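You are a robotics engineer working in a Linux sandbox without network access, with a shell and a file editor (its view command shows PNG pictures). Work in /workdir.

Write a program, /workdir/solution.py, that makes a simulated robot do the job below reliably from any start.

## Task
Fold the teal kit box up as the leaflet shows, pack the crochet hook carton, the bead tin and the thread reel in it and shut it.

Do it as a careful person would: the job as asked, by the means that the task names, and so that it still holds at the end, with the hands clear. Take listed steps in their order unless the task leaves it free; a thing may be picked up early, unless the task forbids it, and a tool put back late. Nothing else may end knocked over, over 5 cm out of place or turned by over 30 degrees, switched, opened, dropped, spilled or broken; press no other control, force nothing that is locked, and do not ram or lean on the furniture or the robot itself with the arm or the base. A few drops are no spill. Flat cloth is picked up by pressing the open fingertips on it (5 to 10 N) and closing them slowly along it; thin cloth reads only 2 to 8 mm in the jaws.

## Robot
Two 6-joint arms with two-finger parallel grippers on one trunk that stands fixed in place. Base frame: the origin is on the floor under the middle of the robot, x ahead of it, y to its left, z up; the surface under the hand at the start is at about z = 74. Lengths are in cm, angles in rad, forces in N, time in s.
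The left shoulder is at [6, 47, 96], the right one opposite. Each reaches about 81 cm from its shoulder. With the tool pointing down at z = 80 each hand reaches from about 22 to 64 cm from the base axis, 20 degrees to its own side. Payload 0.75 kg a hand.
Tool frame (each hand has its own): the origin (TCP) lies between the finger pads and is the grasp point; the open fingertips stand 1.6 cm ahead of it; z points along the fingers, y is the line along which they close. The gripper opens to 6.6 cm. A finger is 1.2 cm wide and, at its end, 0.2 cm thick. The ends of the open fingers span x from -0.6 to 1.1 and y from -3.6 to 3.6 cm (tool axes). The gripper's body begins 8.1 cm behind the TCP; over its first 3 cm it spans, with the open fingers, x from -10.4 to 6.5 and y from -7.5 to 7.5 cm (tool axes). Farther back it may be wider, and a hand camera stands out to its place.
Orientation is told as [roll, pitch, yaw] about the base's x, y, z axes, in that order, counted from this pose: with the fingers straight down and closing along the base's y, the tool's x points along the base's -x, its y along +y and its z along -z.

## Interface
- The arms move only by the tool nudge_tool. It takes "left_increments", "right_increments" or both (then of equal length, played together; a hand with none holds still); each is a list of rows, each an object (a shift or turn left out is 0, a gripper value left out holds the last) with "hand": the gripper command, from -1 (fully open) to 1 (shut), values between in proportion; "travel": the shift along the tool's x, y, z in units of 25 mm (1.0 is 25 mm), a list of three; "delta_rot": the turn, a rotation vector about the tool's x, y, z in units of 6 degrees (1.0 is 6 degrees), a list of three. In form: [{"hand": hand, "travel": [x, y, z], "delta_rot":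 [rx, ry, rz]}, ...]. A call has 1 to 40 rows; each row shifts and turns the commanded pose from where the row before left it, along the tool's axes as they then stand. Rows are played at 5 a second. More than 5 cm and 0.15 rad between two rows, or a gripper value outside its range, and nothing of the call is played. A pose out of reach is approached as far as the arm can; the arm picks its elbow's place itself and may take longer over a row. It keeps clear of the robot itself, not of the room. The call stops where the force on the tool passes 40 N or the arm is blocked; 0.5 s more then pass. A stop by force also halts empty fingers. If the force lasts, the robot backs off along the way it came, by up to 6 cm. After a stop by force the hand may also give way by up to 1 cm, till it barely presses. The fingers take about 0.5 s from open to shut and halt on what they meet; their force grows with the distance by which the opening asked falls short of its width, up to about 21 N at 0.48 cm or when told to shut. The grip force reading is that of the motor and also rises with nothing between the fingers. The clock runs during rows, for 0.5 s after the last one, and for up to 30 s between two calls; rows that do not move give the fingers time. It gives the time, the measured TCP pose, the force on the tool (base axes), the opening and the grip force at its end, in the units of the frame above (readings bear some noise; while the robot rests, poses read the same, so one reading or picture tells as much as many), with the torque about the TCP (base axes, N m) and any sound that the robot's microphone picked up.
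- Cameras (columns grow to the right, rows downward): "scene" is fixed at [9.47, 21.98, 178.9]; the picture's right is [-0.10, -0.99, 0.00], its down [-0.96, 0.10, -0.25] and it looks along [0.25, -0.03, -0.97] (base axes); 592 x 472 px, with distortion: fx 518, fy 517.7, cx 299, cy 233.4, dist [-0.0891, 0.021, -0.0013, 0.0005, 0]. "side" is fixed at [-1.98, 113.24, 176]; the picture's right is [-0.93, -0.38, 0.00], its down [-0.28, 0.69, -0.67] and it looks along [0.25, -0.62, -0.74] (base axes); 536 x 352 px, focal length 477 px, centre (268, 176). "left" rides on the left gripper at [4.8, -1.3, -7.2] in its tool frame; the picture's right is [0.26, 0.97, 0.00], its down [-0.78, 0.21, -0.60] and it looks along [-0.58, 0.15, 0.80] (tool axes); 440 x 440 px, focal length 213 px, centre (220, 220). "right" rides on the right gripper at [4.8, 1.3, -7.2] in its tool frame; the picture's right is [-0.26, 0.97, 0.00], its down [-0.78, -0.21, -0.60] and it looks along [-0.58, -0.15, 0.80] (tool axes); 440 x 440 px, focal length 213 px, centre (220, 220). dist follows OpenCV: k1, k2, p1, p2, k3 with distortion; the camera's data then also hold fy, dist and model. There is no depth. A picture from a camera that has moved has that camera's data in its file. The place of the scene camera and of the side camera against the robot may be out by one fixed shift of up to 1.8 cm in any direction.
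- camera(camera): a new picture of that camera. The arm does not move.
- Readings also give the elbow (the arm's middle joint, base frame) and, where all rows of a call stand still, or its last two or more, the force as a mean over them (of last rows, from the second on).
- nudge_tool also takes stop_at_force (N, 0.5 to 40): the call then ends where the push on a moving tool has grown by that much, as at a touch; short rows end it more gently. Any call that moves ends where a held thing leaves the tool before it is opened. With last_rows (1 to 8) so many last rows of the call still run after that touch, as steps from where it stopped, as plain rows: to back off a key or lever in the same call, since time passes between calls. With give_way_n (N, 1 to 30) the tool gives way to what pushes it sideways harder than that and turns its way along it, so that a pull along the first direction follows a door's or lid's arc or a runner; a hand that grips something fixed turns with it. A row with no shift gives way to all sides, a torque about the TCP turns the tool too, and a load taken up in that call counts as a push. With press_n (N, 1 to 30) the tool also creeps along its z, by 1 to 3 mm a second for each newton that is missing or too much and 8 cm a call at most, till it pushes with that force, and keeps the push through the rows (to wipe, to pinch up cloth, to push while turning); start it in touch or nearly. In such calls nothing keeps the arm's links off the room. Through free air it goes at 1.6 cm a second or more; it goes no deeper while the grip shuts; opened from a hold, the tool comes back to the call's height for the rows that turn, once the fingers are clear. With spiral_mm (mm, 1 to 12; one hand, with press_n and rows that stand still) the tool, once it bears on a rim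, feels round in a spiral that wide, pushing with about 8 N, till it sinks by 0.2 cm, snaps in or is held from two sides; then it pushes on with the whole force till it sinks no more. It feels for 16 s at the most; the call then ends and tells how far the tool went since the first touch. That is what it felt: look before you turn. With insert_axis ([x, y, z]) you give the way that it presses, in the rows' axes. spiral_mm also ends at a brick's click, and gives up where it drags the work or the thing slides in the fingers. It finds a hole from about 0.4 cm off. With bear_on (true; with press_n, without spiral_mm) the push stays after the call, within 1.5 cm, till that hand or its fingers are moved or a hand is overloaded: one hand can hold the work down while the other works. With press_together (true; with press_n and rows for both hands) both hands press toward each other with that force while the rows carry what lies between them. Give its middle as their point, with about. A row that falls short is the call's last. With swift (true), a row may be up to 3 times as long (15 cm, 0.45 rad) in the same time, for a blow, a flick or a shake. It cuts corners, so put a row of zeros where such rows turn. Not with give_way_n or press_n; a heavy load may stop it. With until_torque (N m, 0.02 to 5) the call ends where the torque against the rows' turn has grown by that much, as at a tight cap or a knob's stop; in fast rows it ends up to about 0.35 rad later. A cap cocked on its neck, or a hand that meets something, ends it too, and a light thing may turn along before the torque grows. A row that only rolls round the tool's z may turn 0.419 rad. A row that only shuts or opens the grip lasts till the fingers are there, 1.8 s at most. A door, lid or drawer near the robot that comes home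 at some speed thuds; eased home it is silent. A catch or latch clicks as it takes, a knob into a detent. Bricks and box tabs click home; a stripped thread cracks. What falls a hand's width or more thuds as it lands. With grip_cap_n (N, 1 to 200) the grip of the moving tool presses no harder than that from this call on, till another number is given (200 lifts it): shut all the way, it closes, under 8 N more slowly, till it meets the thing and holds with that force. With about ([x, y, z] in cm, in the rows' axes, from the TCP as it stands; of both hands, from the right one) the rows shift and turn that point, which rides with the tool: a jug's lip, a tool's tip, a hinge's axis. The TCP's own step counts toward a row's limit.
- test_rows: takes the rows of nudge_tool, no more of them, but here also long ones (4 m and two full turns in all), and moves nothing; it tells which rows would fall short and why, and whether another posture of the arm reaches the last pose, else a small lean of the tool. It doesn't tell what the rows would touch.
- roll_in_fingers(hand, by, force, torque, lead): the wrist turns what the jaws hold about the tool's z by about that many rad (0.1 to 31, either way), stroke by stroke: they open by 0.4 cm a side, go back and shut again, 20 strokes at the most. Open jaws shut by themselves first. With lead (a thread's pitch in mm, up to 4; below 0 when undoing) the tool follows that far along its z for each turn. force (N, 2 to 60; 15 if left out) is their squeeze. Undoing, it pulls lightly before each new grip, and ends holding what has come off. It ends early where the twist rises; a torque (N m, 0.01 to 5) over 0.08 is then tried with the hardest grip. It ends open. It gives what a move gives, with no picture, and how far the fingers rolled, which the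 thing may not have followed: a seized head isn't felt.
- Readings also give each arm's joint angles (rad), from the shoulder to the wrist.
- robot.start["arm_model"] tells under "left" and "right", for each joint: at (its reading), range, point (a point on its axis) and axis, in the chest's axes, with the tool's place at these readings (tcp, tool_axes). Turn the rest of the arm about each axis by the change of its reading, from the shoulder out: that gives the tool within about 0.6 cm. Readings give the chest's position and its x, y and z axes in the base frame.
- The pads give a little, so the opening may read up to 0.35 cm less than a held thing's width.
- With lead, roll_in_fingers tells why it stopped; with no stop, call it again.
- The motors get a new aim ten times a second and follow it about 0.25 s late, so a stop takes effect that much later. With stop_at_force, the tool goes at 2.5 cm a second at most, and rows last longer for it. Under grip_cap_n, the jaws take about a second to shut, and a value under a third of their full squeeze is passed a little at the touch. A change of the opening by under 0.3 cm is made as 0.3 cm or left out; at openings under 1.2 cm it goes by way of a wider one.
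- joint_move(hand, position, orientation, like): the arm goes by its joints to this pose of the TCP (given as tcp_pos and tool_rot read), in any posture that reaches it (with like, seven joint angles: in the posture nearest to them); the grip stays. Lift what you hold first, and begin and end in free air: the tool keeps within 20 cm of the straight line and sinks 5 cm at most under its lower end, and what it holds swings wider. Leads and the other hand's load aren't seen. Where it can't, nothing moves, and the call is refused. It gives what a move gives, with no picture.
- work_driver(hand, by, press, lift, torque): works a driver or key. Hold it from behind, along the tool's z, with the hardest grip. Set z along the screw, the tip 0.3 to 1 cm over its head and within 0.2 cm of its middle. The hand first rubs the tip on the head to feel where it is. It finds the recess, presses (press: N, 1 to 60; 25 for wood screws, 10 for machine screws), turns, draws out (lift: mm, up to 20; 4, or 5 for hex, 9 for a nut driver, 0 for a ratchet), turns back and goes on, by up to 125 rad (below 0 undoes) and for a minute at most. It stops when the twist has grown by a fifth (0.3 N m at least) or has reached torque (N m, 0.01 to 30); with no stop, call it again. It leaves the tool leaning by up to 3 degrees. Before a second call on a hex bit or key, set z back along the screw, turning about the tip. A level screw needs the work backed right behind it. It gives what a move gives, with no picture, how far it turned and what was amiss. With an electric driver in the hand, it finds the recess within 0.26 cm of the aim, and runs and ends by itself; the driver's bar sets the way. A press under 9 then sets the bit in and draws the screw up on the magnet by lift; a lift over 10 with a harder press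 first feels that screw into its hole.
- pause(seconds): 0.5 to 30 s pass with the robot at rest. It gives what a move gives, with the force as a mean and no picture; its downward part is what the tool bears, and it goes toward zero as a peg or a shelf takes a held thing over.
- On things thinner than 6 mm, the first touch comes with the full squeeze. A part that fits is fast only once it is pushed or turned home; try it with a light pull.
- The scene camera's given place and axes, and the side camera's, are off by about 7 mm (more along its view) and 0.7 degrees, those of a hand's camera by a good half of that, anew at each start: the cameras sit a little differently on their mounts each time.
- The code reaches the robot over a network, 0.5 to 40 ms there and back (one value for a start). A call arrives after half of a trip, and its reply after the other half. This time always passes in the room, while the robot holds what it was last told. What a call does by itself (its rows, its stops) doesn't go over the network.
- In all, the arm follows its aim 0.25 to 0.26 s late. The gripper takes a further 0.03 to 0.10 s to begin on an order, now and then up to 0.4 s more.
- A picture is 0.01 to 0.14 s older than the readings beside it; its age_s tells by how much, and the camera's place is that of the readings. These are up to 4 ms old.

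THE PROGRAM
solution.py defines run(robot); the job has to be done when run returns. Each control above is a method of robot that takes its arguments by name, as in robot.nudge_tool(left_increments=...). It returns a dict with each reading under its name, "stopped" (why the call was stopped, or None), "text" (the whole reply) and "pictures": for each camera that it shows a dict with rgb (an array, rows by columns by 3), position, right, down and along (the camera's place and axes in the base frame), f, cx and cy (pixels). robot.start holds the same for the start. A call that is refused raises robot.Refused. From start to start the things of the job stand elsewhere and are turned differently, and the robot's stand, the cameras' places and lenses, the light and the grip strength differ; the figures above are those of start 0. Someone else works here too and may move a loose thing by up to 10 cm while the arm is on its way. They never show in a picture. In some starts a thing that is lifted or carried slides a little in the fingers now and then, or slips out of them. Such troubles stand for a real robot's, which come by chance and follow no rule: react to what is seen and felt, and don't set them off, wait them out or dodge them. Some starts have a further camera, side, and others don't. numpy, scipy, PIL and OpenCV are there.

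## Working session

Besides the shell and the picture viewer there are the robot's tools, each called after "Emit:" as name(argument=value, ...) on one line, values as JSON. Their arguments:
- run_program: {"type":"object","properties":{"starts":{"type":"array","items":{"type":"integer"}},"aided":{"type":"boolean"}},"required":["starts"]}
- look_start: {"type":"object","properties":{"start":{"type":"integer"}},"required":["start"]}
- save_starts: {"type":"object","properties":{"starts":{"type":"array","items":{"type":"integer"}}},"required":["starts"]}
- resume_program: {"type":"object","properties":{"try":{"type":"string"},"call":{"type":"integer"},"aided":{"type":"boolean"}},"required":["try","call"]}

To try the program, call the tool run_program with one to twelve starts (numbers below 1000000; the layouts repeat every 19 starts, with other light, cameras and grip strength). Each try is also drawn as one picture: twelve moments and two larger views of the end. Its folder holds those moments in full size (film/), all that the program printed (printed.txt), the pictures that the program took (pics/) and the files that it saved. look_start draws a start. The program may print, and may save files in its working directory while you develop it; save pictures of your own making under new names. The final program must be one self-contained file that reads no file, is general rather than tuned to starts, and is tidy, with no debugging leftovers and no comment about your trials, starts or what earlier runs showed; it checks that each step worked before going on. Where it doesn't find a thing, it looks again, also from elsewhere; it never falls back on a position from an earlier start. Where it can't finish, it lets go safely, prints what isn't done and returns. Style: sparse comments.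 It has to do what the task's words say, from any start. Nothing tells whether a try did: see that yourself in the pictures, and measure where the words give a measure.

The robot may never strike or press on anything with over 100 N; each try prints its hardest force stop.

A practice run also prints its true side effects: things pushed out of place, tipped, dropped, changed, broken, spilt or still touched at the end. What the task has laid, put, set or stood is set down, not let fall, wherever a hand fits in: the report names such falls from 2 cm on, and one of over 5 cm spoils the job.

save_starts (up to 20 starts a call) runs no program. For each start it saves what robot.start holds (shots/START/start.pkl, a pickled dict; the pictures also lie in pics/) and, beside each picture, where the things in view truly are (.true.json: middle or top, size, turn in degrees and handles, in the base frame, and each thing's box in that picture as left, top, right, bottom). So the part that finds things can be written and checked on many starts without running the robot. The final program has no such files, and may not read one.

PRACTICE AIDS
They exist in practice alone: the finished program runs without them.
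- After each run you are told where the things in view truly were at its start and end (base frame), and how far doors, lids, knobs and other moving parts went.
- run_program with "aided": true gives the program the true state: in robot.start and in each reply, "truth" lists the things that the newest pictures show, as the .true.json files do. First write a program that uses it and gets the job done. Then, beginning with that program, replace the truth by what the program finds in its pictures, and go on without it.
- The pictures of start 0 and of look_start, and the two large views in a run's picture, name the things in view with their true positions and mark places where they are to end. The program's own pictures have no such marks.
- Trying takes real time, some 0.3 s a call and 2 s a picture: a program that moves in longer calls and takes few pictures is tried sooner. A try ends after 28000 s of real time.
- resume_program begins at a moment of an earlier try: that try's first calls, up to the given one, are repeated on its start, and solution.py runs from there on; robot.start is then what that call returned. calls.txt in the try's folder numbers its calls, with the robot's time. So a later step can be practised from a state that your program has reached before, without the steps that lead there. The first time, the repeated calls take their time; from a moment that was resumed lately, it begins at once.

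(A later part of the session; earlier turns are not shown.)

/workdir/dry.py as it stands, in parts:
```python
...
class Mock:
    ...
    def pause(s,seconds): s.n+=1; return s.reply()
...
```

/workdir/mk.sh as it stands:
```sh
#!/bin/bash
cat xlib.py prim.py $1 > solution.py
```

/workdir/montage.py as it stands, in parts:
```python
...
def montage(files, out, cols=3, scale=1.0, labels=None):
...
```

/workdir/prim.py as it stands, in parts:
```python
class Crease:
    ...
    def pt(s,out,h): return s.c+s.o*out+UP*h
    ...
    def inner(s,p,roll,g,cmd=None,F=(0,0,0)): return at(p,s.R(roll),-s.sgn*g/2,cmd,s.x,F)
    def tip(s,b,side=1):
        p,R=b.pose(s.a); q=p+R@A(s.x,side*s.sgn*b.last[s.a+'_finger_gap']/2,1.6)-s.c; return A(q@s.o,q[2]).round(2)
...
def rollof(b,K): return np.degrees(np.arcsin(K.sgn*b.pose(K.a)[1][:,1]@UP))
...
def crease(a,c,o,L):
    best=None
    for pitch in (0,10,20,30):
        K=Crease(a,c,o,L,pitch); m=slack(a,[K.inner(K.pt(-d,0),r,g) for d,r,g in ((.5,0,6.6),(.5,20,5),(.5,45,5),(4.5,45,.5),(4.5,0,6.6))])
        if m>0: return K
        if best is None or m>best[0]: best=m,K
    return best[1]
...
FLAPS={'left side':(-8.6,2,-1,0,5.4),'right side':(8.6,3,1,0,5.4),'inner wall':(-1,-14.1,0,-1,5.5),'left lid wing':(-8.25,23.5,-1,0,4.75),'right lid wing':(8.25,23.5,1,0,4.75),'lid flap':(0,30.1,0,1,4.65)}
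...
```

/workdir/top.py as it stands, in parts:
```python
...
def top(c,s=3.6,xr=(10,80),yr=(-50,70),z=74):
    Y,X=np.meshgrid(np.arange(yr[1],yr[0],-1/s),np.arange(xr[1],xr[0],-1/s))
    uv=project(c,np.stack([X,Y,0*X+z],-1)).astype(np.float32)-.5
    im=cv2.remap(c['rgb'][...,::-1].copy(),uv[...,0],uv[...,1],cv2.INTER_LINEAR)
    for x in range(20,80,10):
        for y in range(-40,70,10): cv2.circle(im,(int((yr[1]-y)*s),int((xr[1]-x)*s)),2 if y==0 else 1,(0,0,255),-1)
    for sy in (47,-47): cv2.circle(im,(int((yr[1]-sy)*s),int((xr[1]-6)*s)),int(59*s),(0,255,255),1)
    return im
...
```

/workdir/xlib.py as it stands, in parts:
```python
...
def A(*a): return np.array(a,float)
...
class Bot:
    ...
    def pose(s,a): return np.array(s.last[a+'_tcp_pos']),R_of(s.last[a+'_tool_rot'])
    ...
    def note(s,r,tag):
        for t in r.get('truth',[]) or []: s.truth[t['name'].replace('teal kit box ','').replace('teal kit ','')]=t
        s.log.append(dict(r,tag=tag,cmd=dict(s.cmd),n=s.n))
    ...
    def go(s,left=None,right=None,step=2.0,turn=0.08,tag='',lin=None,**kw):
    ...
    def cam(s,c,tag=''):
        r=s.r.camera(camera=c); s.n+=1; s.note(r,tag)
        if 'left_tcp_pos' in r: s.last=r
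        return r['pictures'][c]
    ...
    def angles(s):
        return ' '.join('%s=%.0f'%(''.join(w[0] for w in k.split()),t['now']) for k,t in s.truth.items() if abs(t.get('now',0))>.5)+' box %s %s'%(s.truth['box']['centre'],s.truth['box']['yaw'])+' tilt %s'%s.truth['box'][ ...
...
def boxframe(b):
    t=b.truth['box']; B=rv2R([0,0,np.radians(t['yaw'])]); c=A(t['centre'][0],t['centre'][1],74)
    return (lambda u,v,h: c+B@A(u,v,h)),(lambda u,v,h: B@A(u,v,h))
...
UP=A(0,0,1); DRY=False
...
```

View /workdir/runs/032_start8/film.png

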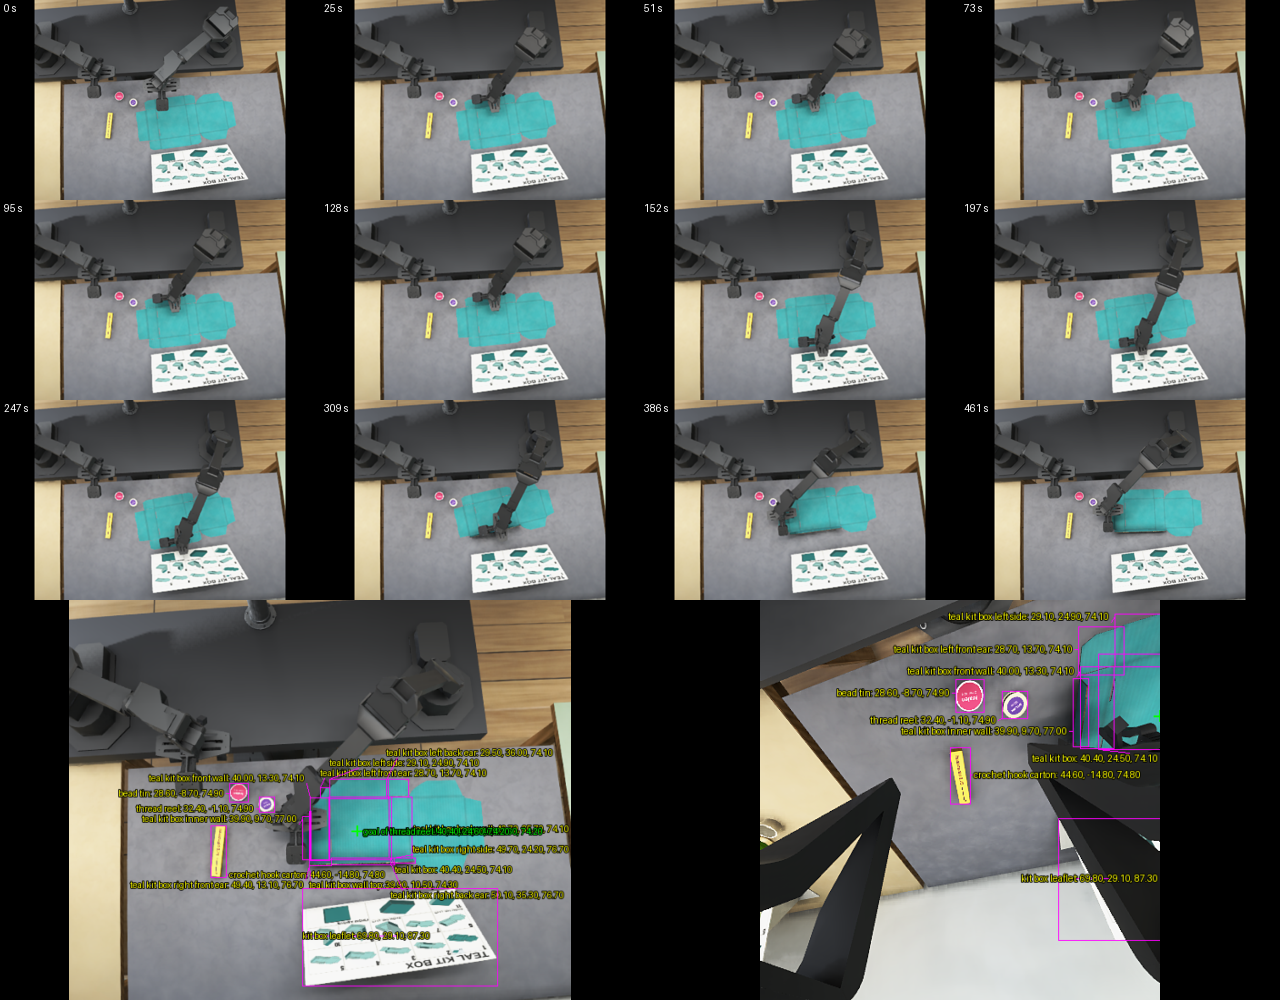

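```bash
cd /workdir
cat montage.py rect.py top.py tab.py; python3 montage.py v/m.png 5 0.6 $(for i in $(seq 0 18); do echo shots/$i/pics/000_scene.png; done)
```

```text
import sys, cv2, numpy as np
def montage(files, out, cols=3, scale=1.0, labels=None):
    ims=[cv2.imread(f) if isinstance(f,str) else f for f in files]
    ims=[cv2.resize(i,None,fx=scale,fy=scale,interpolation=cv2.INTER_AREA if scale<1 else cv2.INTER_CUBIC) for i in ims]
    h=max(i.shape[0] for i in ims); w=max(i.shape[1] for i in ims)
    rows=(len(ims)+cols-1)//cols
    M=np.zeros((rows*h,cols*w,3),np.uint8)
    for k,i in enumerate(ims):
        r,c=divmod(k,cols); M[r*h:r*h+i.shape[0],c*w:c*w+i.shape[1]]=i
        lab=labels[k] if labels else (files[k][-24:] if isinstance(files[k],str) else str(k))
        cv2.putText(M,lab,(c*w+3,r*h+14),0,0.45,(0,255,255),1)
    cv2.imwrite(out,M)
if __name__=='__main__':
    montage(sys.argv[4:],sys.argv[1],int(sys.argv[2]),float(sys.argv[3]))
from xlib import *
def project(c,P):
    d=np.asarray(P,float)-c['position']
    z=d@c['along']; x=d@c['right']/z; y=d@c['down']/z
    if 'dist' in c:
        k1,k2,p1,p2,k3=c['dist']; r=x*x+y*y; g=1+r*(k1+r*(k2+r*k3))
        x,y=x*g+2*p1*x*y+p2*(r+2*x*x),y*g+p1*(r+2*y*y)+2*p2*x*y
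    uv=np.stack([c['f']*x+c['cx'],c.get('fy',c['f'])*y+c['cy']],-1)
    uv[z<=0.1]=-1e4
    return uv
def rect(c,box,ur=(-16,16),vr=(-22,38),s=20,z=74.15,grid=True):
    B=rv2R([0,0,np.radians(box['yaw'])])
    V,U=np.meshgrid(np.arange(vr[1],vr[0],-1/s),np.arange(ur[1],ur[0],-1/s))
    P=np.stack([U,V,0*U],-1)@B.T+A(box['centre'][0],box['centre'][1],z)
    uv=project(c,P).astype(np.float32)-.5
    im=cv2.remap(c['rgb'][...,::-1].copy(),uv[...,0],uv[...,1],cv2.INTER_CUBIC)
    if grid:
        for v in range(int(vr[0]),int(vr[1])+1):
            for u in range(int(ur[0]),int(ur[1])+1):
                cv2.circle(im,(int((vr[1]-v)*s),int((ur[1]-u)*s)),2 if (u%5==0 and v%5==0) else 0,(0,0,255),-1)
    return im
if __name__=='__main__':
    L=pickle.load(open('runs/006_start8/log.pkl','rb'))
    box=[t for t in L[0]['truth'] if t['name']=='teal kit box'][0]
    ims=[]
    for r in L[1:]:
        for k,c in r['pictures'].items(): ims.append(rect(c,box,s=15)); print(len(ims)-1,k,r['n'],c['f'])
    from montage import montage
    montage([ims[i] for i in (0,1,2,3,9,13)],'v/m.png',2)
from rect import *
from montage import montage
def top(c,s=3.6,xr=(10,80),yr=(-50,70),z=74):
    Y,X=np.meshgrid(np.arange(yr[1],yr[0],-1/s),np.arange(xr[1],xr[0],-1/s))
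    uv=project(c,np.stack([X,Y,0*X+z],-1)).astype(np.float32)-.5
    im=cv2.remap(c['rgb'][...,::-1].copy(),uv[...,0],uv[...,1],cv2.INTER_LINEAR)
    for x in range(20,80,10):
        for y in range(-40,70,10): cv2.circle(im,(int((yr[1]-y)*s),int((xr[1]-x)*s)),2 if y==0 else 1,(0,0,255),-1)
    for sy in (47,-47): cv2.circle(im,(int((yr[1]-sy)*s),int((xr[1]-6)*s)),int(59*s),(0,255,255),1)
    return im
if __name__=='__main__':
    montage([top(pickle.load(open(f'shots/{s}/start.pkl','rb'))['pictures']['scene']) for s in range(19)],'v/m.png',4)
import json,glob,pickle,numpy as np
for s in range(19):
    T={}
    for f in glob.glob(f'shots/{s}/pics/*.true.json'):
        for t in json.load(open(f))['things']: T[t['name']]=t
    d=pickle.load(open(f'shots/{s}/start.pkl','rb'))
    g=lambda n:(T[n]['centre'],T[n]['yaw']) if n in T else None
    print(s,'box',g('teal kit box'),T['teal kit box']['size'],'leaf',g('kit box leaflet'),'\n    cart',g('crochet hook carton'),T['crochet hook carton']['size'],'tin',g('bead tin'),T['bead tin']['size'],'reel',g('thread reel'),T['thread reel']['size'], list(d['pictures']), d['pictures']['scene']['position'], d['left_tcp_pos'], d['right_tcp_pos'],d['chest position'])
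names=set()
for f in glob.glob(f'shots/*/pics/*.true.json'):
    for t in json.load(open(f))['things']: names.add(t['name'])
print(names)
```

View /workdir/v/m.png

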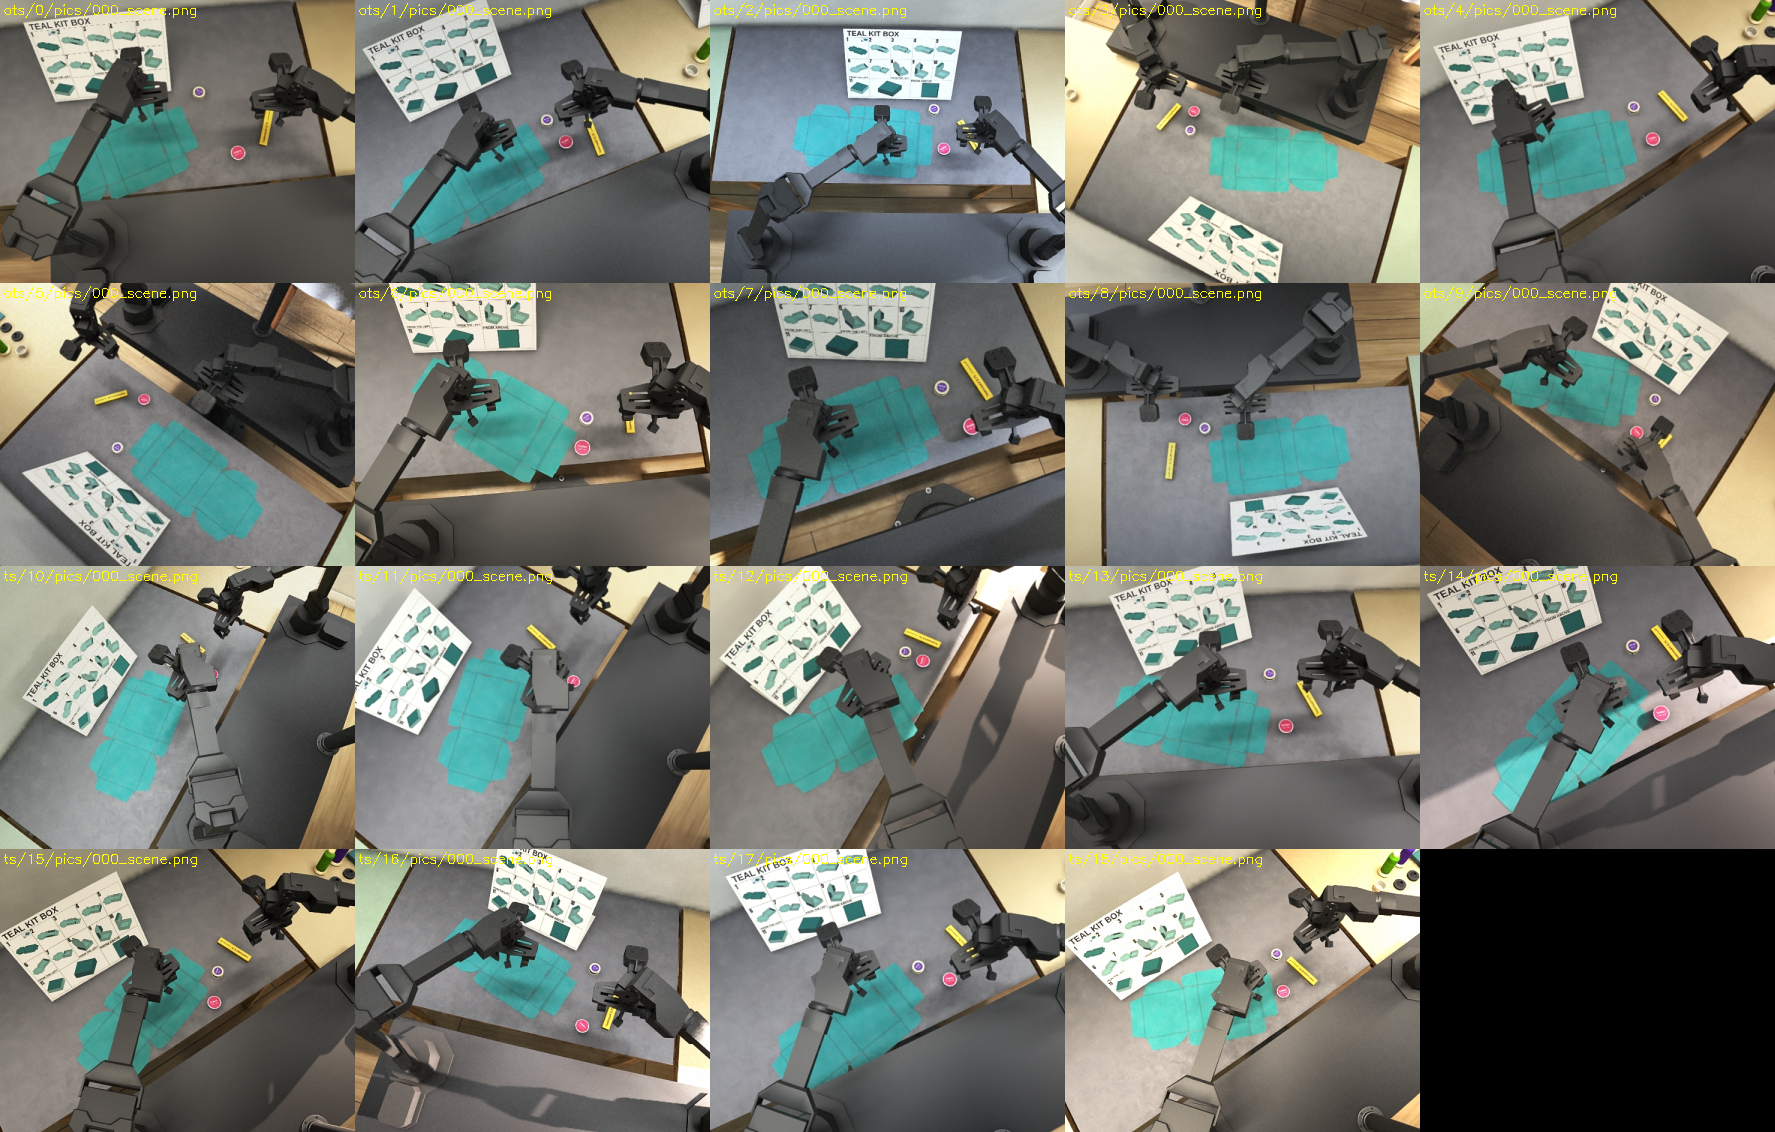

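```bash
cd /workdir && cat > t2.py <<'E'
from top import *
ims=[]
for s in range(19):
    pics=pickle.load(open(f'shots/{s}/start.pkl','rb'))['pictures']
    im=top(pics['scene'],s=2.6,xr=(5,85),yr=(-65,95))
    ims.append(im)
montage(ims,'v/m.png',4)
print([s for s in range(19) if 'side' in pickle.load(open(f'shots/{s}/start.pkl','rb'))['pictures']])
E
python3 t2.py; python3 montage.py v/m2.png 3 1 $(ls shots/*/pics/000_side.png | head -6)
```

```text
[0, 1, 2, 3, 4, 5, 6, 7, 8, 9, 10, 11, 12, 13, 14, 15, 16, 17, 18]
```

View /workdir/v/m.png

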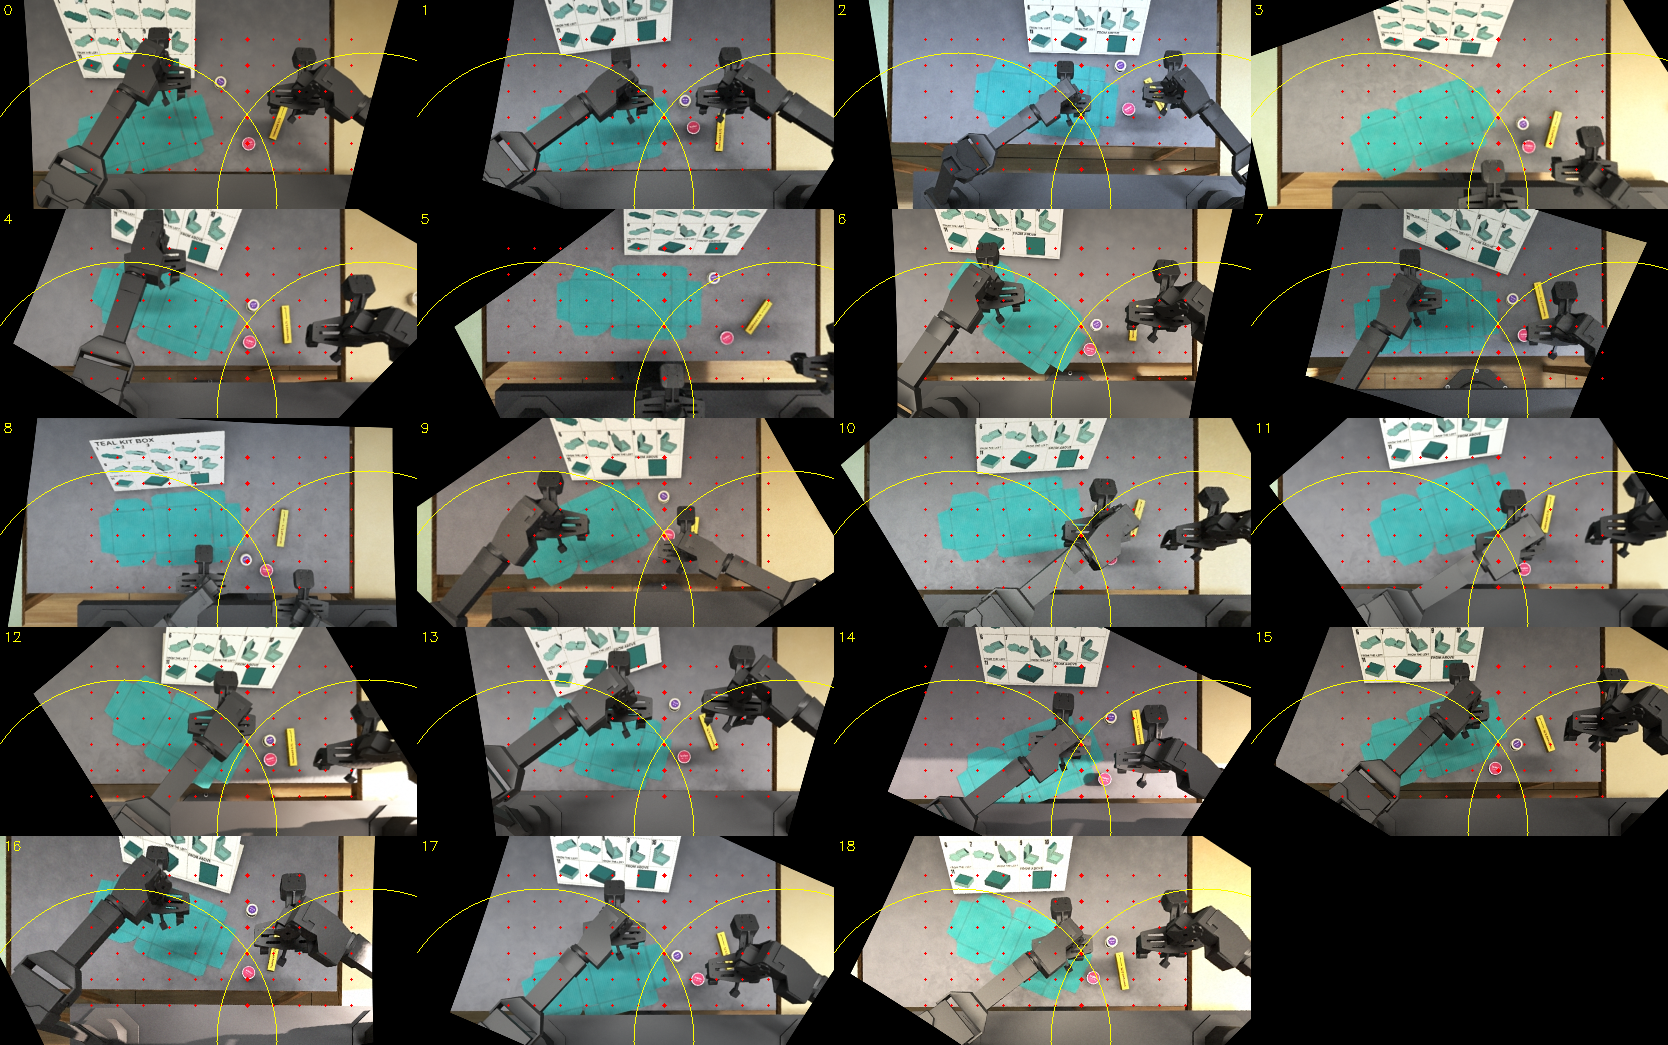

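View /workdir/v/m2.png

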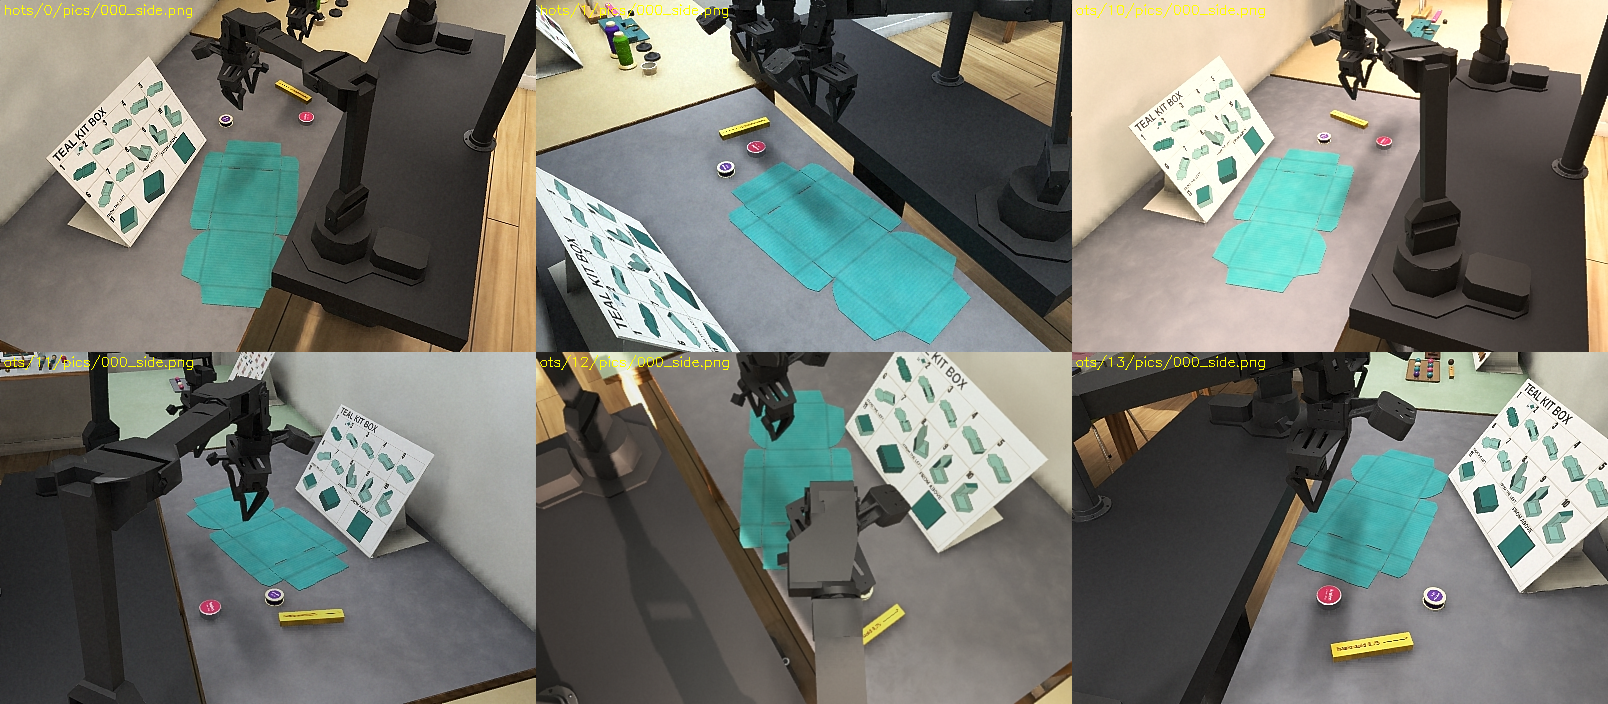

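```bash
cd /workdir
cat > e17.py <<'E'
def zs(b,K):
    p,R=b.pose(K.a); g=b.last[K.a+'_finger_gap']
    return [(p+R@A(K.x,s*K.sgn*g/2,1.6))[2]-74 for s in (-1,1)]
def trial(b,name,F,Fin,cap,slide,sweep=False,a='left'):
    u,v,ou,ov,L=FLAPS[name]; P,D=boxframe(b); K=crease(a,P(u,v,0),D(ou,ov,0),L)
    G=lambda:b.last[a+'_finger_gap']; f=-F*UP; r=-3; d=.65; p=K.pt(-d,.15); go=lambda *w,**k:b.go(**{a:list(w)},**k)
    go(K.inner(p+3*UP,r,6.6,6.6),K.inner(p+1.2*UP,r,6.6),grip_cap_n=200,step=2.5,turn=.14)
    p=p-K.o*(K.tip(b,-1)[0]+d)
    go(K.inner(p+.6*UP,r,6.6),K.inner(p+.2*UP,r,6.6),K.inner(p+.2*UP,r,6.6,F=f),step=1)
    z0=zs(b,K)[1]
    if sweep:
        for r in list(np.arange(-2.5,2.1,.5))+list(np.arange(1.5,-3.1,-.5)):
            go(K.inner(p,r,6.6,F=f)); print('  sweep %.1f: %.2f in %.3f out %.3f'%(r,rollof(b,K),*zs(b,K)),K.tip(b,-1)[0])
        z0=zs(b,K)[1]
    r=max(r,r+(-1.6-rollof(b,K)))-.4; n=0
    for n in range(12):
        h=zs(b,K)[1]-z0
        if .008<h<.04 and n: break
        r+=.4 if h<=.008 else -max(.25,h/.115*.7)
        go(K.inner(p,r,6.6,F=f))
    s='%s F%d in%d cap%d sl%.1f: n%d z0 %.2f h%.2f r%.2f d%.2f'%(name,F,Fin,cap,slide,n,z0,zs(b,K)[1]-z0,rollof(b,K),K.tip(b,-1)[0])
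    f=f-Fin*K.o
    go(K.inner(p,r,6.35,5.2,F=f),K.inner(p,r,6.1,5.2,F=f),grip_cap_n=cap)
    zc=zs(b,K)[1]; s+=' | h%.2f g%.2f f%.1f d%.2f a%.1f'%(zc-z0,G(),b.last[a+'_gripper_force'],K.tip(b,-1)[0],b.truth[name]['now']); g=G()
    def slip():
        th=b.truth[name]['now']+(b.truth['wall top']['now'] if name=='inner wall' else 0)
        return ' | r%.1f a%.1f slip%.2f g%.2f f%.1f d%.2f'%(rollof(b,K),th,zs(b,K)[1]-zc-L*np.sin(np.radians(th)),G(),b.last[a+'_gripper_force'],K.tip(b,-1)[0])
    go(*[K.inner(p-K.o*slide*t/11,r+t,g,g-1,F=f) for t in (1.5,3.5,6,8.5,11)],grip_cap_n=cap); s+=slip()
    b.last=b.r.pause(seconds=1.5); b.n+=1; b.note(b.last,''); s+=slip()[:-18]
    p=p-K.o*slide
    go(K.inner(p,r+6,6.6,6.6,F=-F*UP*.5),K.inner(p,2,6.6),K.inner(p+4*UP,0,6.6),grip_cap_n=200); b.cam(a)
    print(b.n,s)
def job(b):
    for name in ('left side','right side'):
        for k,v in enumerate([(18,0,7,0),(18,6,7,0),(18,6,7,1),(18,6,10,1),(24,8,10,1),(18,6,5,1)]): trial(b,name,*v,sweep=k==0)
        print(b.angles()); b.go(left=[(b.pose('left')[0]+5*UP,b.pose('left')[1])])
E
./mk.sh e17.py && python3 dry.py 8 2>&1 | tail -3
```

```text
171 right side F18 in6 cap5 sl1.0: n4 z0 0.00 h0.02 r-1.12 d-0.65 | h0.03 g5.20 f0.0 d-0.20 a-0.0 | r9.9 a0.0 slip0.92 g4.20 f0.0 d-1.16 | r9.9 a0.0 slip0.92
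 box [44.6, 20.3, 74.1] 4.0 tilt 0
time 156.4 calls 172
```

Emit:
run_program(starts=[8], aided=true)

```text
start 8: the program crashed; ended at 90 s after 82 calls; force stops 1, the hardest at 40 N; side effects: none; picture: runs/033_start8/film.png
truly, at the start (base frame, cm): teal kit box middle [44.6, 20.3, 74.1], turned 4.0 degrees; crochet hook carton middle [44.6, -14.8, 74.8], turned -8.0 degrees; teal kit box inside top [44.6, 20.4, 74.2], turned 4.0 degrees; bead tin middle [28.6, -8.7, 74.9], turned -98.0 degrees; thread reel middle [32.6, -1.0, 74.9], turned -67.0 degrees; teal kit box left side middle [33.3, 19.5, 74.1], turned to -0.0 degrees (shut 90.0, open 0.0); teal kit box left front ear middle [34.2, 8.3, 74.1], turned to -0.0 degrees (shut 90.0, open 0.0); teal kit box front wall middle [45.5, 9.2, 74.1], turned to -0.0 degrees (shut 90.0, open 0.0); teal kit box left back ear middle [32.5, 30.5, 74.1], turned to 0.0 degrees (shut 90.0, open 0.0); teal kit box wall top middle [45.7, 6.3, 74.1], turned to -0.0 degrees (shut 90.0, open 0.0); teal kit box inner wall middle [45.9, 3.4, 74.1], turned to -0.0 degrees (shut 90.0, open 0.0); teal kit box back wall middle [43.7, 31.5, 74.1], turned to -0.0 degrees (shut 90.0, open 0.0); teal kit box right side middle [55.9, 21.2, 74.1], turned to -0.0 degrees (shut 90.0, open 0.0); teal kit box right front ear middle [56.7, 10.1, 74.1], turned to -0.0 degrees (shut 90.0, open 0.0); teal kit box left lid wing middle [32.5, 41.8, 74.1], turned to 0.0 degrees (shut 90.0, open 0.0); teal kit box right back ear middle [55.0, 32.3, 74.1], turned to 0.0 degrees (shut 90.0, open 0.0)
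truly, at the end (base frame, cm): teal kit box middle [53.6, 20.0, 74.1], turned -2.0 degrees; crochet hook carton middle [44.6, -14.8, 74.8], turned -8.0 degrees; teal kit box inside top [53.6, 20.1, 74.2], turned -2.0 degrees; bead tin middle [28.6, -8.7, 74.9], turned -98.0 degrees; thread reel middle [32.6, -1.0, 74.9], turned -67.0 degrees; teal kit box left side middle [42.3, 20.4, 74.1], turned to 0.9 degrees (shut 90.0, open 0.0); teal kit box left back ear middle [42.7, 31.5, 74.2], turned to 1.1 degrees (shut 90.0, open 0.0); teal kit box left front ear middle [41.9, 9.2, 74.2], turned to 0.7 degrees (shut 90.0, open 0.0); teal kit box back wall middle [53.9, 31.1, 74.1], turned to -0.0 degrees (shut 90.0, open 0.0); teal kit box front wall middle [53.2, 8.8, 74.1], turned to 0.0 degrees (shut 90.0, open 0.0); teal kit box wall top middle [53.1, 5.9, 74.1], turned to -0.0 degrees (shut 90.0, open 0.0); teal kit box left lid wing middle [43.9, 42.7, 74.1], turned to 0.1 degrees (shut 90.0, open 0.0); teal kit box inner wall middle [53.0, 3.0, 74.1], turned to -0.0 degrees (shut 90.0, open 0.0); teal kit box lid middle [54.3, 41.9, 74.1], turned to -0.0 degrees (shut 90.0, open 0.0); teal kit box right side middle [64.9, 19.6, 74.1], turned to 0.2 degrees (shut 90.0, open 0.0); teal kit box right back ear middle [65.2, 30.7, 74.1], turned to 0.2 degrees (shut 90.0, open 0.0)
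truly, parts that move: teal kit box left side turns from 90 (shut) to 0 (open) degrees: -0 at the start, -0 to 12.1 on the way, 0.9 at the end; teal kit box left front ear turns from 90 (shut) to 0 (open) degrees: -0 at the start, -0 to 0.7 on the way, 0.7 at the end; teal kit box front wall turns from 90 (shut) to 0 (open) degrees: -0 at the start, -0 to 0.6 on the way, 0 at the end; teal kit box left back ear turns from 90 (shut) to 0 (open) degrees: 0 at the start, 0 to 1.1 on the way, 1.1 at the end; teal kit box wall top turns from 90 (shut) to 0 (open) degrees: -0 at the start, -0.1 to -0 on the way, -0 at the end; teal kit box inner wall turns from 90 (shut) to 0 (open) degrees: -0 at the start, -0.1 to -0 on the way, -0 at the end; teal kit box back wall turns from 90 (shut) to 0 (open) degrees: -0 at the start, -0 to 0.2 on the way, -0 at the end; teal kit box right side turns from 90 (shut) to 0 (open) degrees: -0 at the start, -0 to 0.4 on the way, 0.2 at the end
2.1 slip-0.10
39 left side F18 in6 cap7 sl0.0: n1 z0 -0.01 h0.01 r-1.89 d-0.56 | h0.01 g6.34 f8.5 d-0.39 a0.1 | r5.4 a8.1 slip-0.02 g5.95 f5.5 d-1.84 | r5.5 a8.2 slip-0.00
48 left side F18 in6 cap7 sl1.0: n2 z0 0.01 h0.01 r-1.72 d-0.66 | h-0.02 g6.34 f7.9 d-0.50 a0.7 | r5.9 a9.3 slip-0.07 g5.95 f4.1 d-2.75 | r6.1 a9.4 slip-0.03
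60 left side F18 in6 cap10 sl1.0: n5 z0 -0.01 h0.01 r-1.38 d-0.76 | h0.01 g5.70 f3.9 d-0.97 a0.0 | r6.5 a8.5 slip-0.00 g5.06 f13.0 d-2.85 | r6.7 a8.7 slip-0.01 
   >> 72 stopped in row 1 (left hand): the force on the tool passed its limit at 40 N (the readings are from after the stop); the commanded pose is now the measured one
73 left side F24 in8 cap10 sl1.0: n6 z0 0.08 h0.01 r-1.25 d-0.56 | h0.03 g5.70 f7.2 d-1.12 a0.1 | r6.0 a7.7 slip-0.07 g5.28 f9.0 d-3.08 | r6.1 a7.8 slip-0.05
81 left side F18 in6 cap5 sl1.0: n1 z0 0.05 h0.02 r-2.11 d-0.40 | h0.01 g6.08 f8.3 d-0.09 a1.3 | r5.8 a8.5 slip-0.10 g5.28 f5.4 d-2.02 | r5.6 a8.3 slip-0.10
ls=1 lfe=1 lbe=1 box [53.6, 20.0, 74.1] -2.0 tilt 0
Traceback (most recent call last):
  File "solution.py", line 126, in run
    try: job(b)
         ~~~^^^
  File "solution.py", line 248, in job
    for k,v in enumerate([(18,0,7,0),(18,6,7,0),(18,6,7,1),(18,6,10,1),(24,8,10,1),(18,6,5,1)]): trial(b,name,*v,sweep=k==0)
                                                                                                 ~~~~~^^^^^^^^^^^^^^^^^^^^^^
  File "solution.py", line 220, in trial
    go(K.inner(p+3*UP,r,6.6,6.6),K.inner(p+1.2*UP,r,6.6),grip_cap_n=200,step=2.5,turn=.14)
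    ~~^^^^^^^^^^^^^^^^^^^^^^^^^^^^^^^^^^^^^^^^^^^^^^^^^^^^^^^^^^^^^^^^^^^^^^^^^^^^^^^^^^^^
  File "solution.py", line 219, in <lambda>
    G=lambda:b.last[a+'_finger_gap']; f=-F*UP; r=-3; d=.65; p=K.pt(-d,.15); go=lambda *w,**k:b.go(**{a:list(w)},**k)
                                                                                             ~~~~^^^^^^^^^^^^^^^^^^^
  File "solution.py", line 104, in go
    if j is None or j[1]>1.21 or j[4]<.15 or j[4]>2.15 or abs(j[5])>3.0: raise RuntimeError('unreachable %s %s %s'%(a,q,j))
                                                                         ^^^^^^^^^^^^^^^^^^^^^^^^^^^^^^^^^^^^^^^^^^^^^^^^^^
RuntimeError: unreachable left [65.01828716 22.35294087 78.5750986 ] None
```

```bash
cd /workdir && head -23 runs/033_start8/printed.txt
```

```text
  sweep -2.5: -2.29 in 0.261 out -0.001 -0.66
  sweep -2.0: -1.89 in 0.218 out 0.002 -0.66
  sweep -1.5: -1.60 in 0.182 out -0.002 -0.67
  sweep -1.0: -0.80 in 0.168 out 0.075 -0.67
  sweep -0.5: -0.52 in 0.180 out 0.121 -0.67
  sweep 0.0: -0.17 in 0.181 out 0.161 -0.67
  sweep 0.5: 0.11 in 0.184 out 0.198 -0.68
  sweep 1.0: 1.03 in 0.192 out 0.310 -0.66
  sweep 1.5: 1.32 in 0.197 out 0.348 -0.67
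  sweep 2.0: 1.66 in 0.197 out 0.387 -0.68
  sweep 1.5: 1.49 in 0.205 out 0.377 -0.67
  sweep 1.0: 0.97 in 0.213 out 0.326 -0.65
  sweep 0.5: 0.52 in 0.210 out 0.270 -0.64
  sweep 0.0: 0.29 in 0.194 out 0.226 -0.57
  sweep -0.5: 0.11 in 0.193 out 0.207 -0.56
  sweep -1.0: -0.69 in 0.199 out 0.120 -0.55
  sweep -1.5: -0.69 in 0.199 out 0.120 -0.54
  sweep -2.0: -1.38 in 0.199 out 0.041 -0.54
  sweep -2.5: -2.01 in 0.254 out 0.026 -0.41
  sweep -3.0: -2.12 in 0.271 out 0.029 -0.42
31 left side F18 in0 cap7 sl0.0: n4 z0 0.03 h0.01 r-1.09 d-0.49 | h0.08 g6.14 f9.2 d-0.45 a0.7 | r8.9 a11.9 slip-0.11 g6.08 f7.7 d-0.59 | r9.0 a12.1 slip-0.10
39 left side F18 in6 cap7 sl0.0: n1 z0 -0.01 h0.01 r-1.89 d-0.56 | h0.01 g6.34 f8.5 d-0.39 a0.1 | r5.4 a8.1 slip-0.02 g5.95 f5.5 d-1.84 | r5.5 a8.2 slip-0.00
48 left side F18 in6 cap7 sl1.0: n2 z0 0.01 h0.01 r-1.72 d-0.66 | h-0.02 g6.34 f7.9 d-0.50 a0.7 | r5.9 a9.3 slip-0.07 g5.95 f4.1 d-2.75 | r6.1 a9.4 slip-0.03
```

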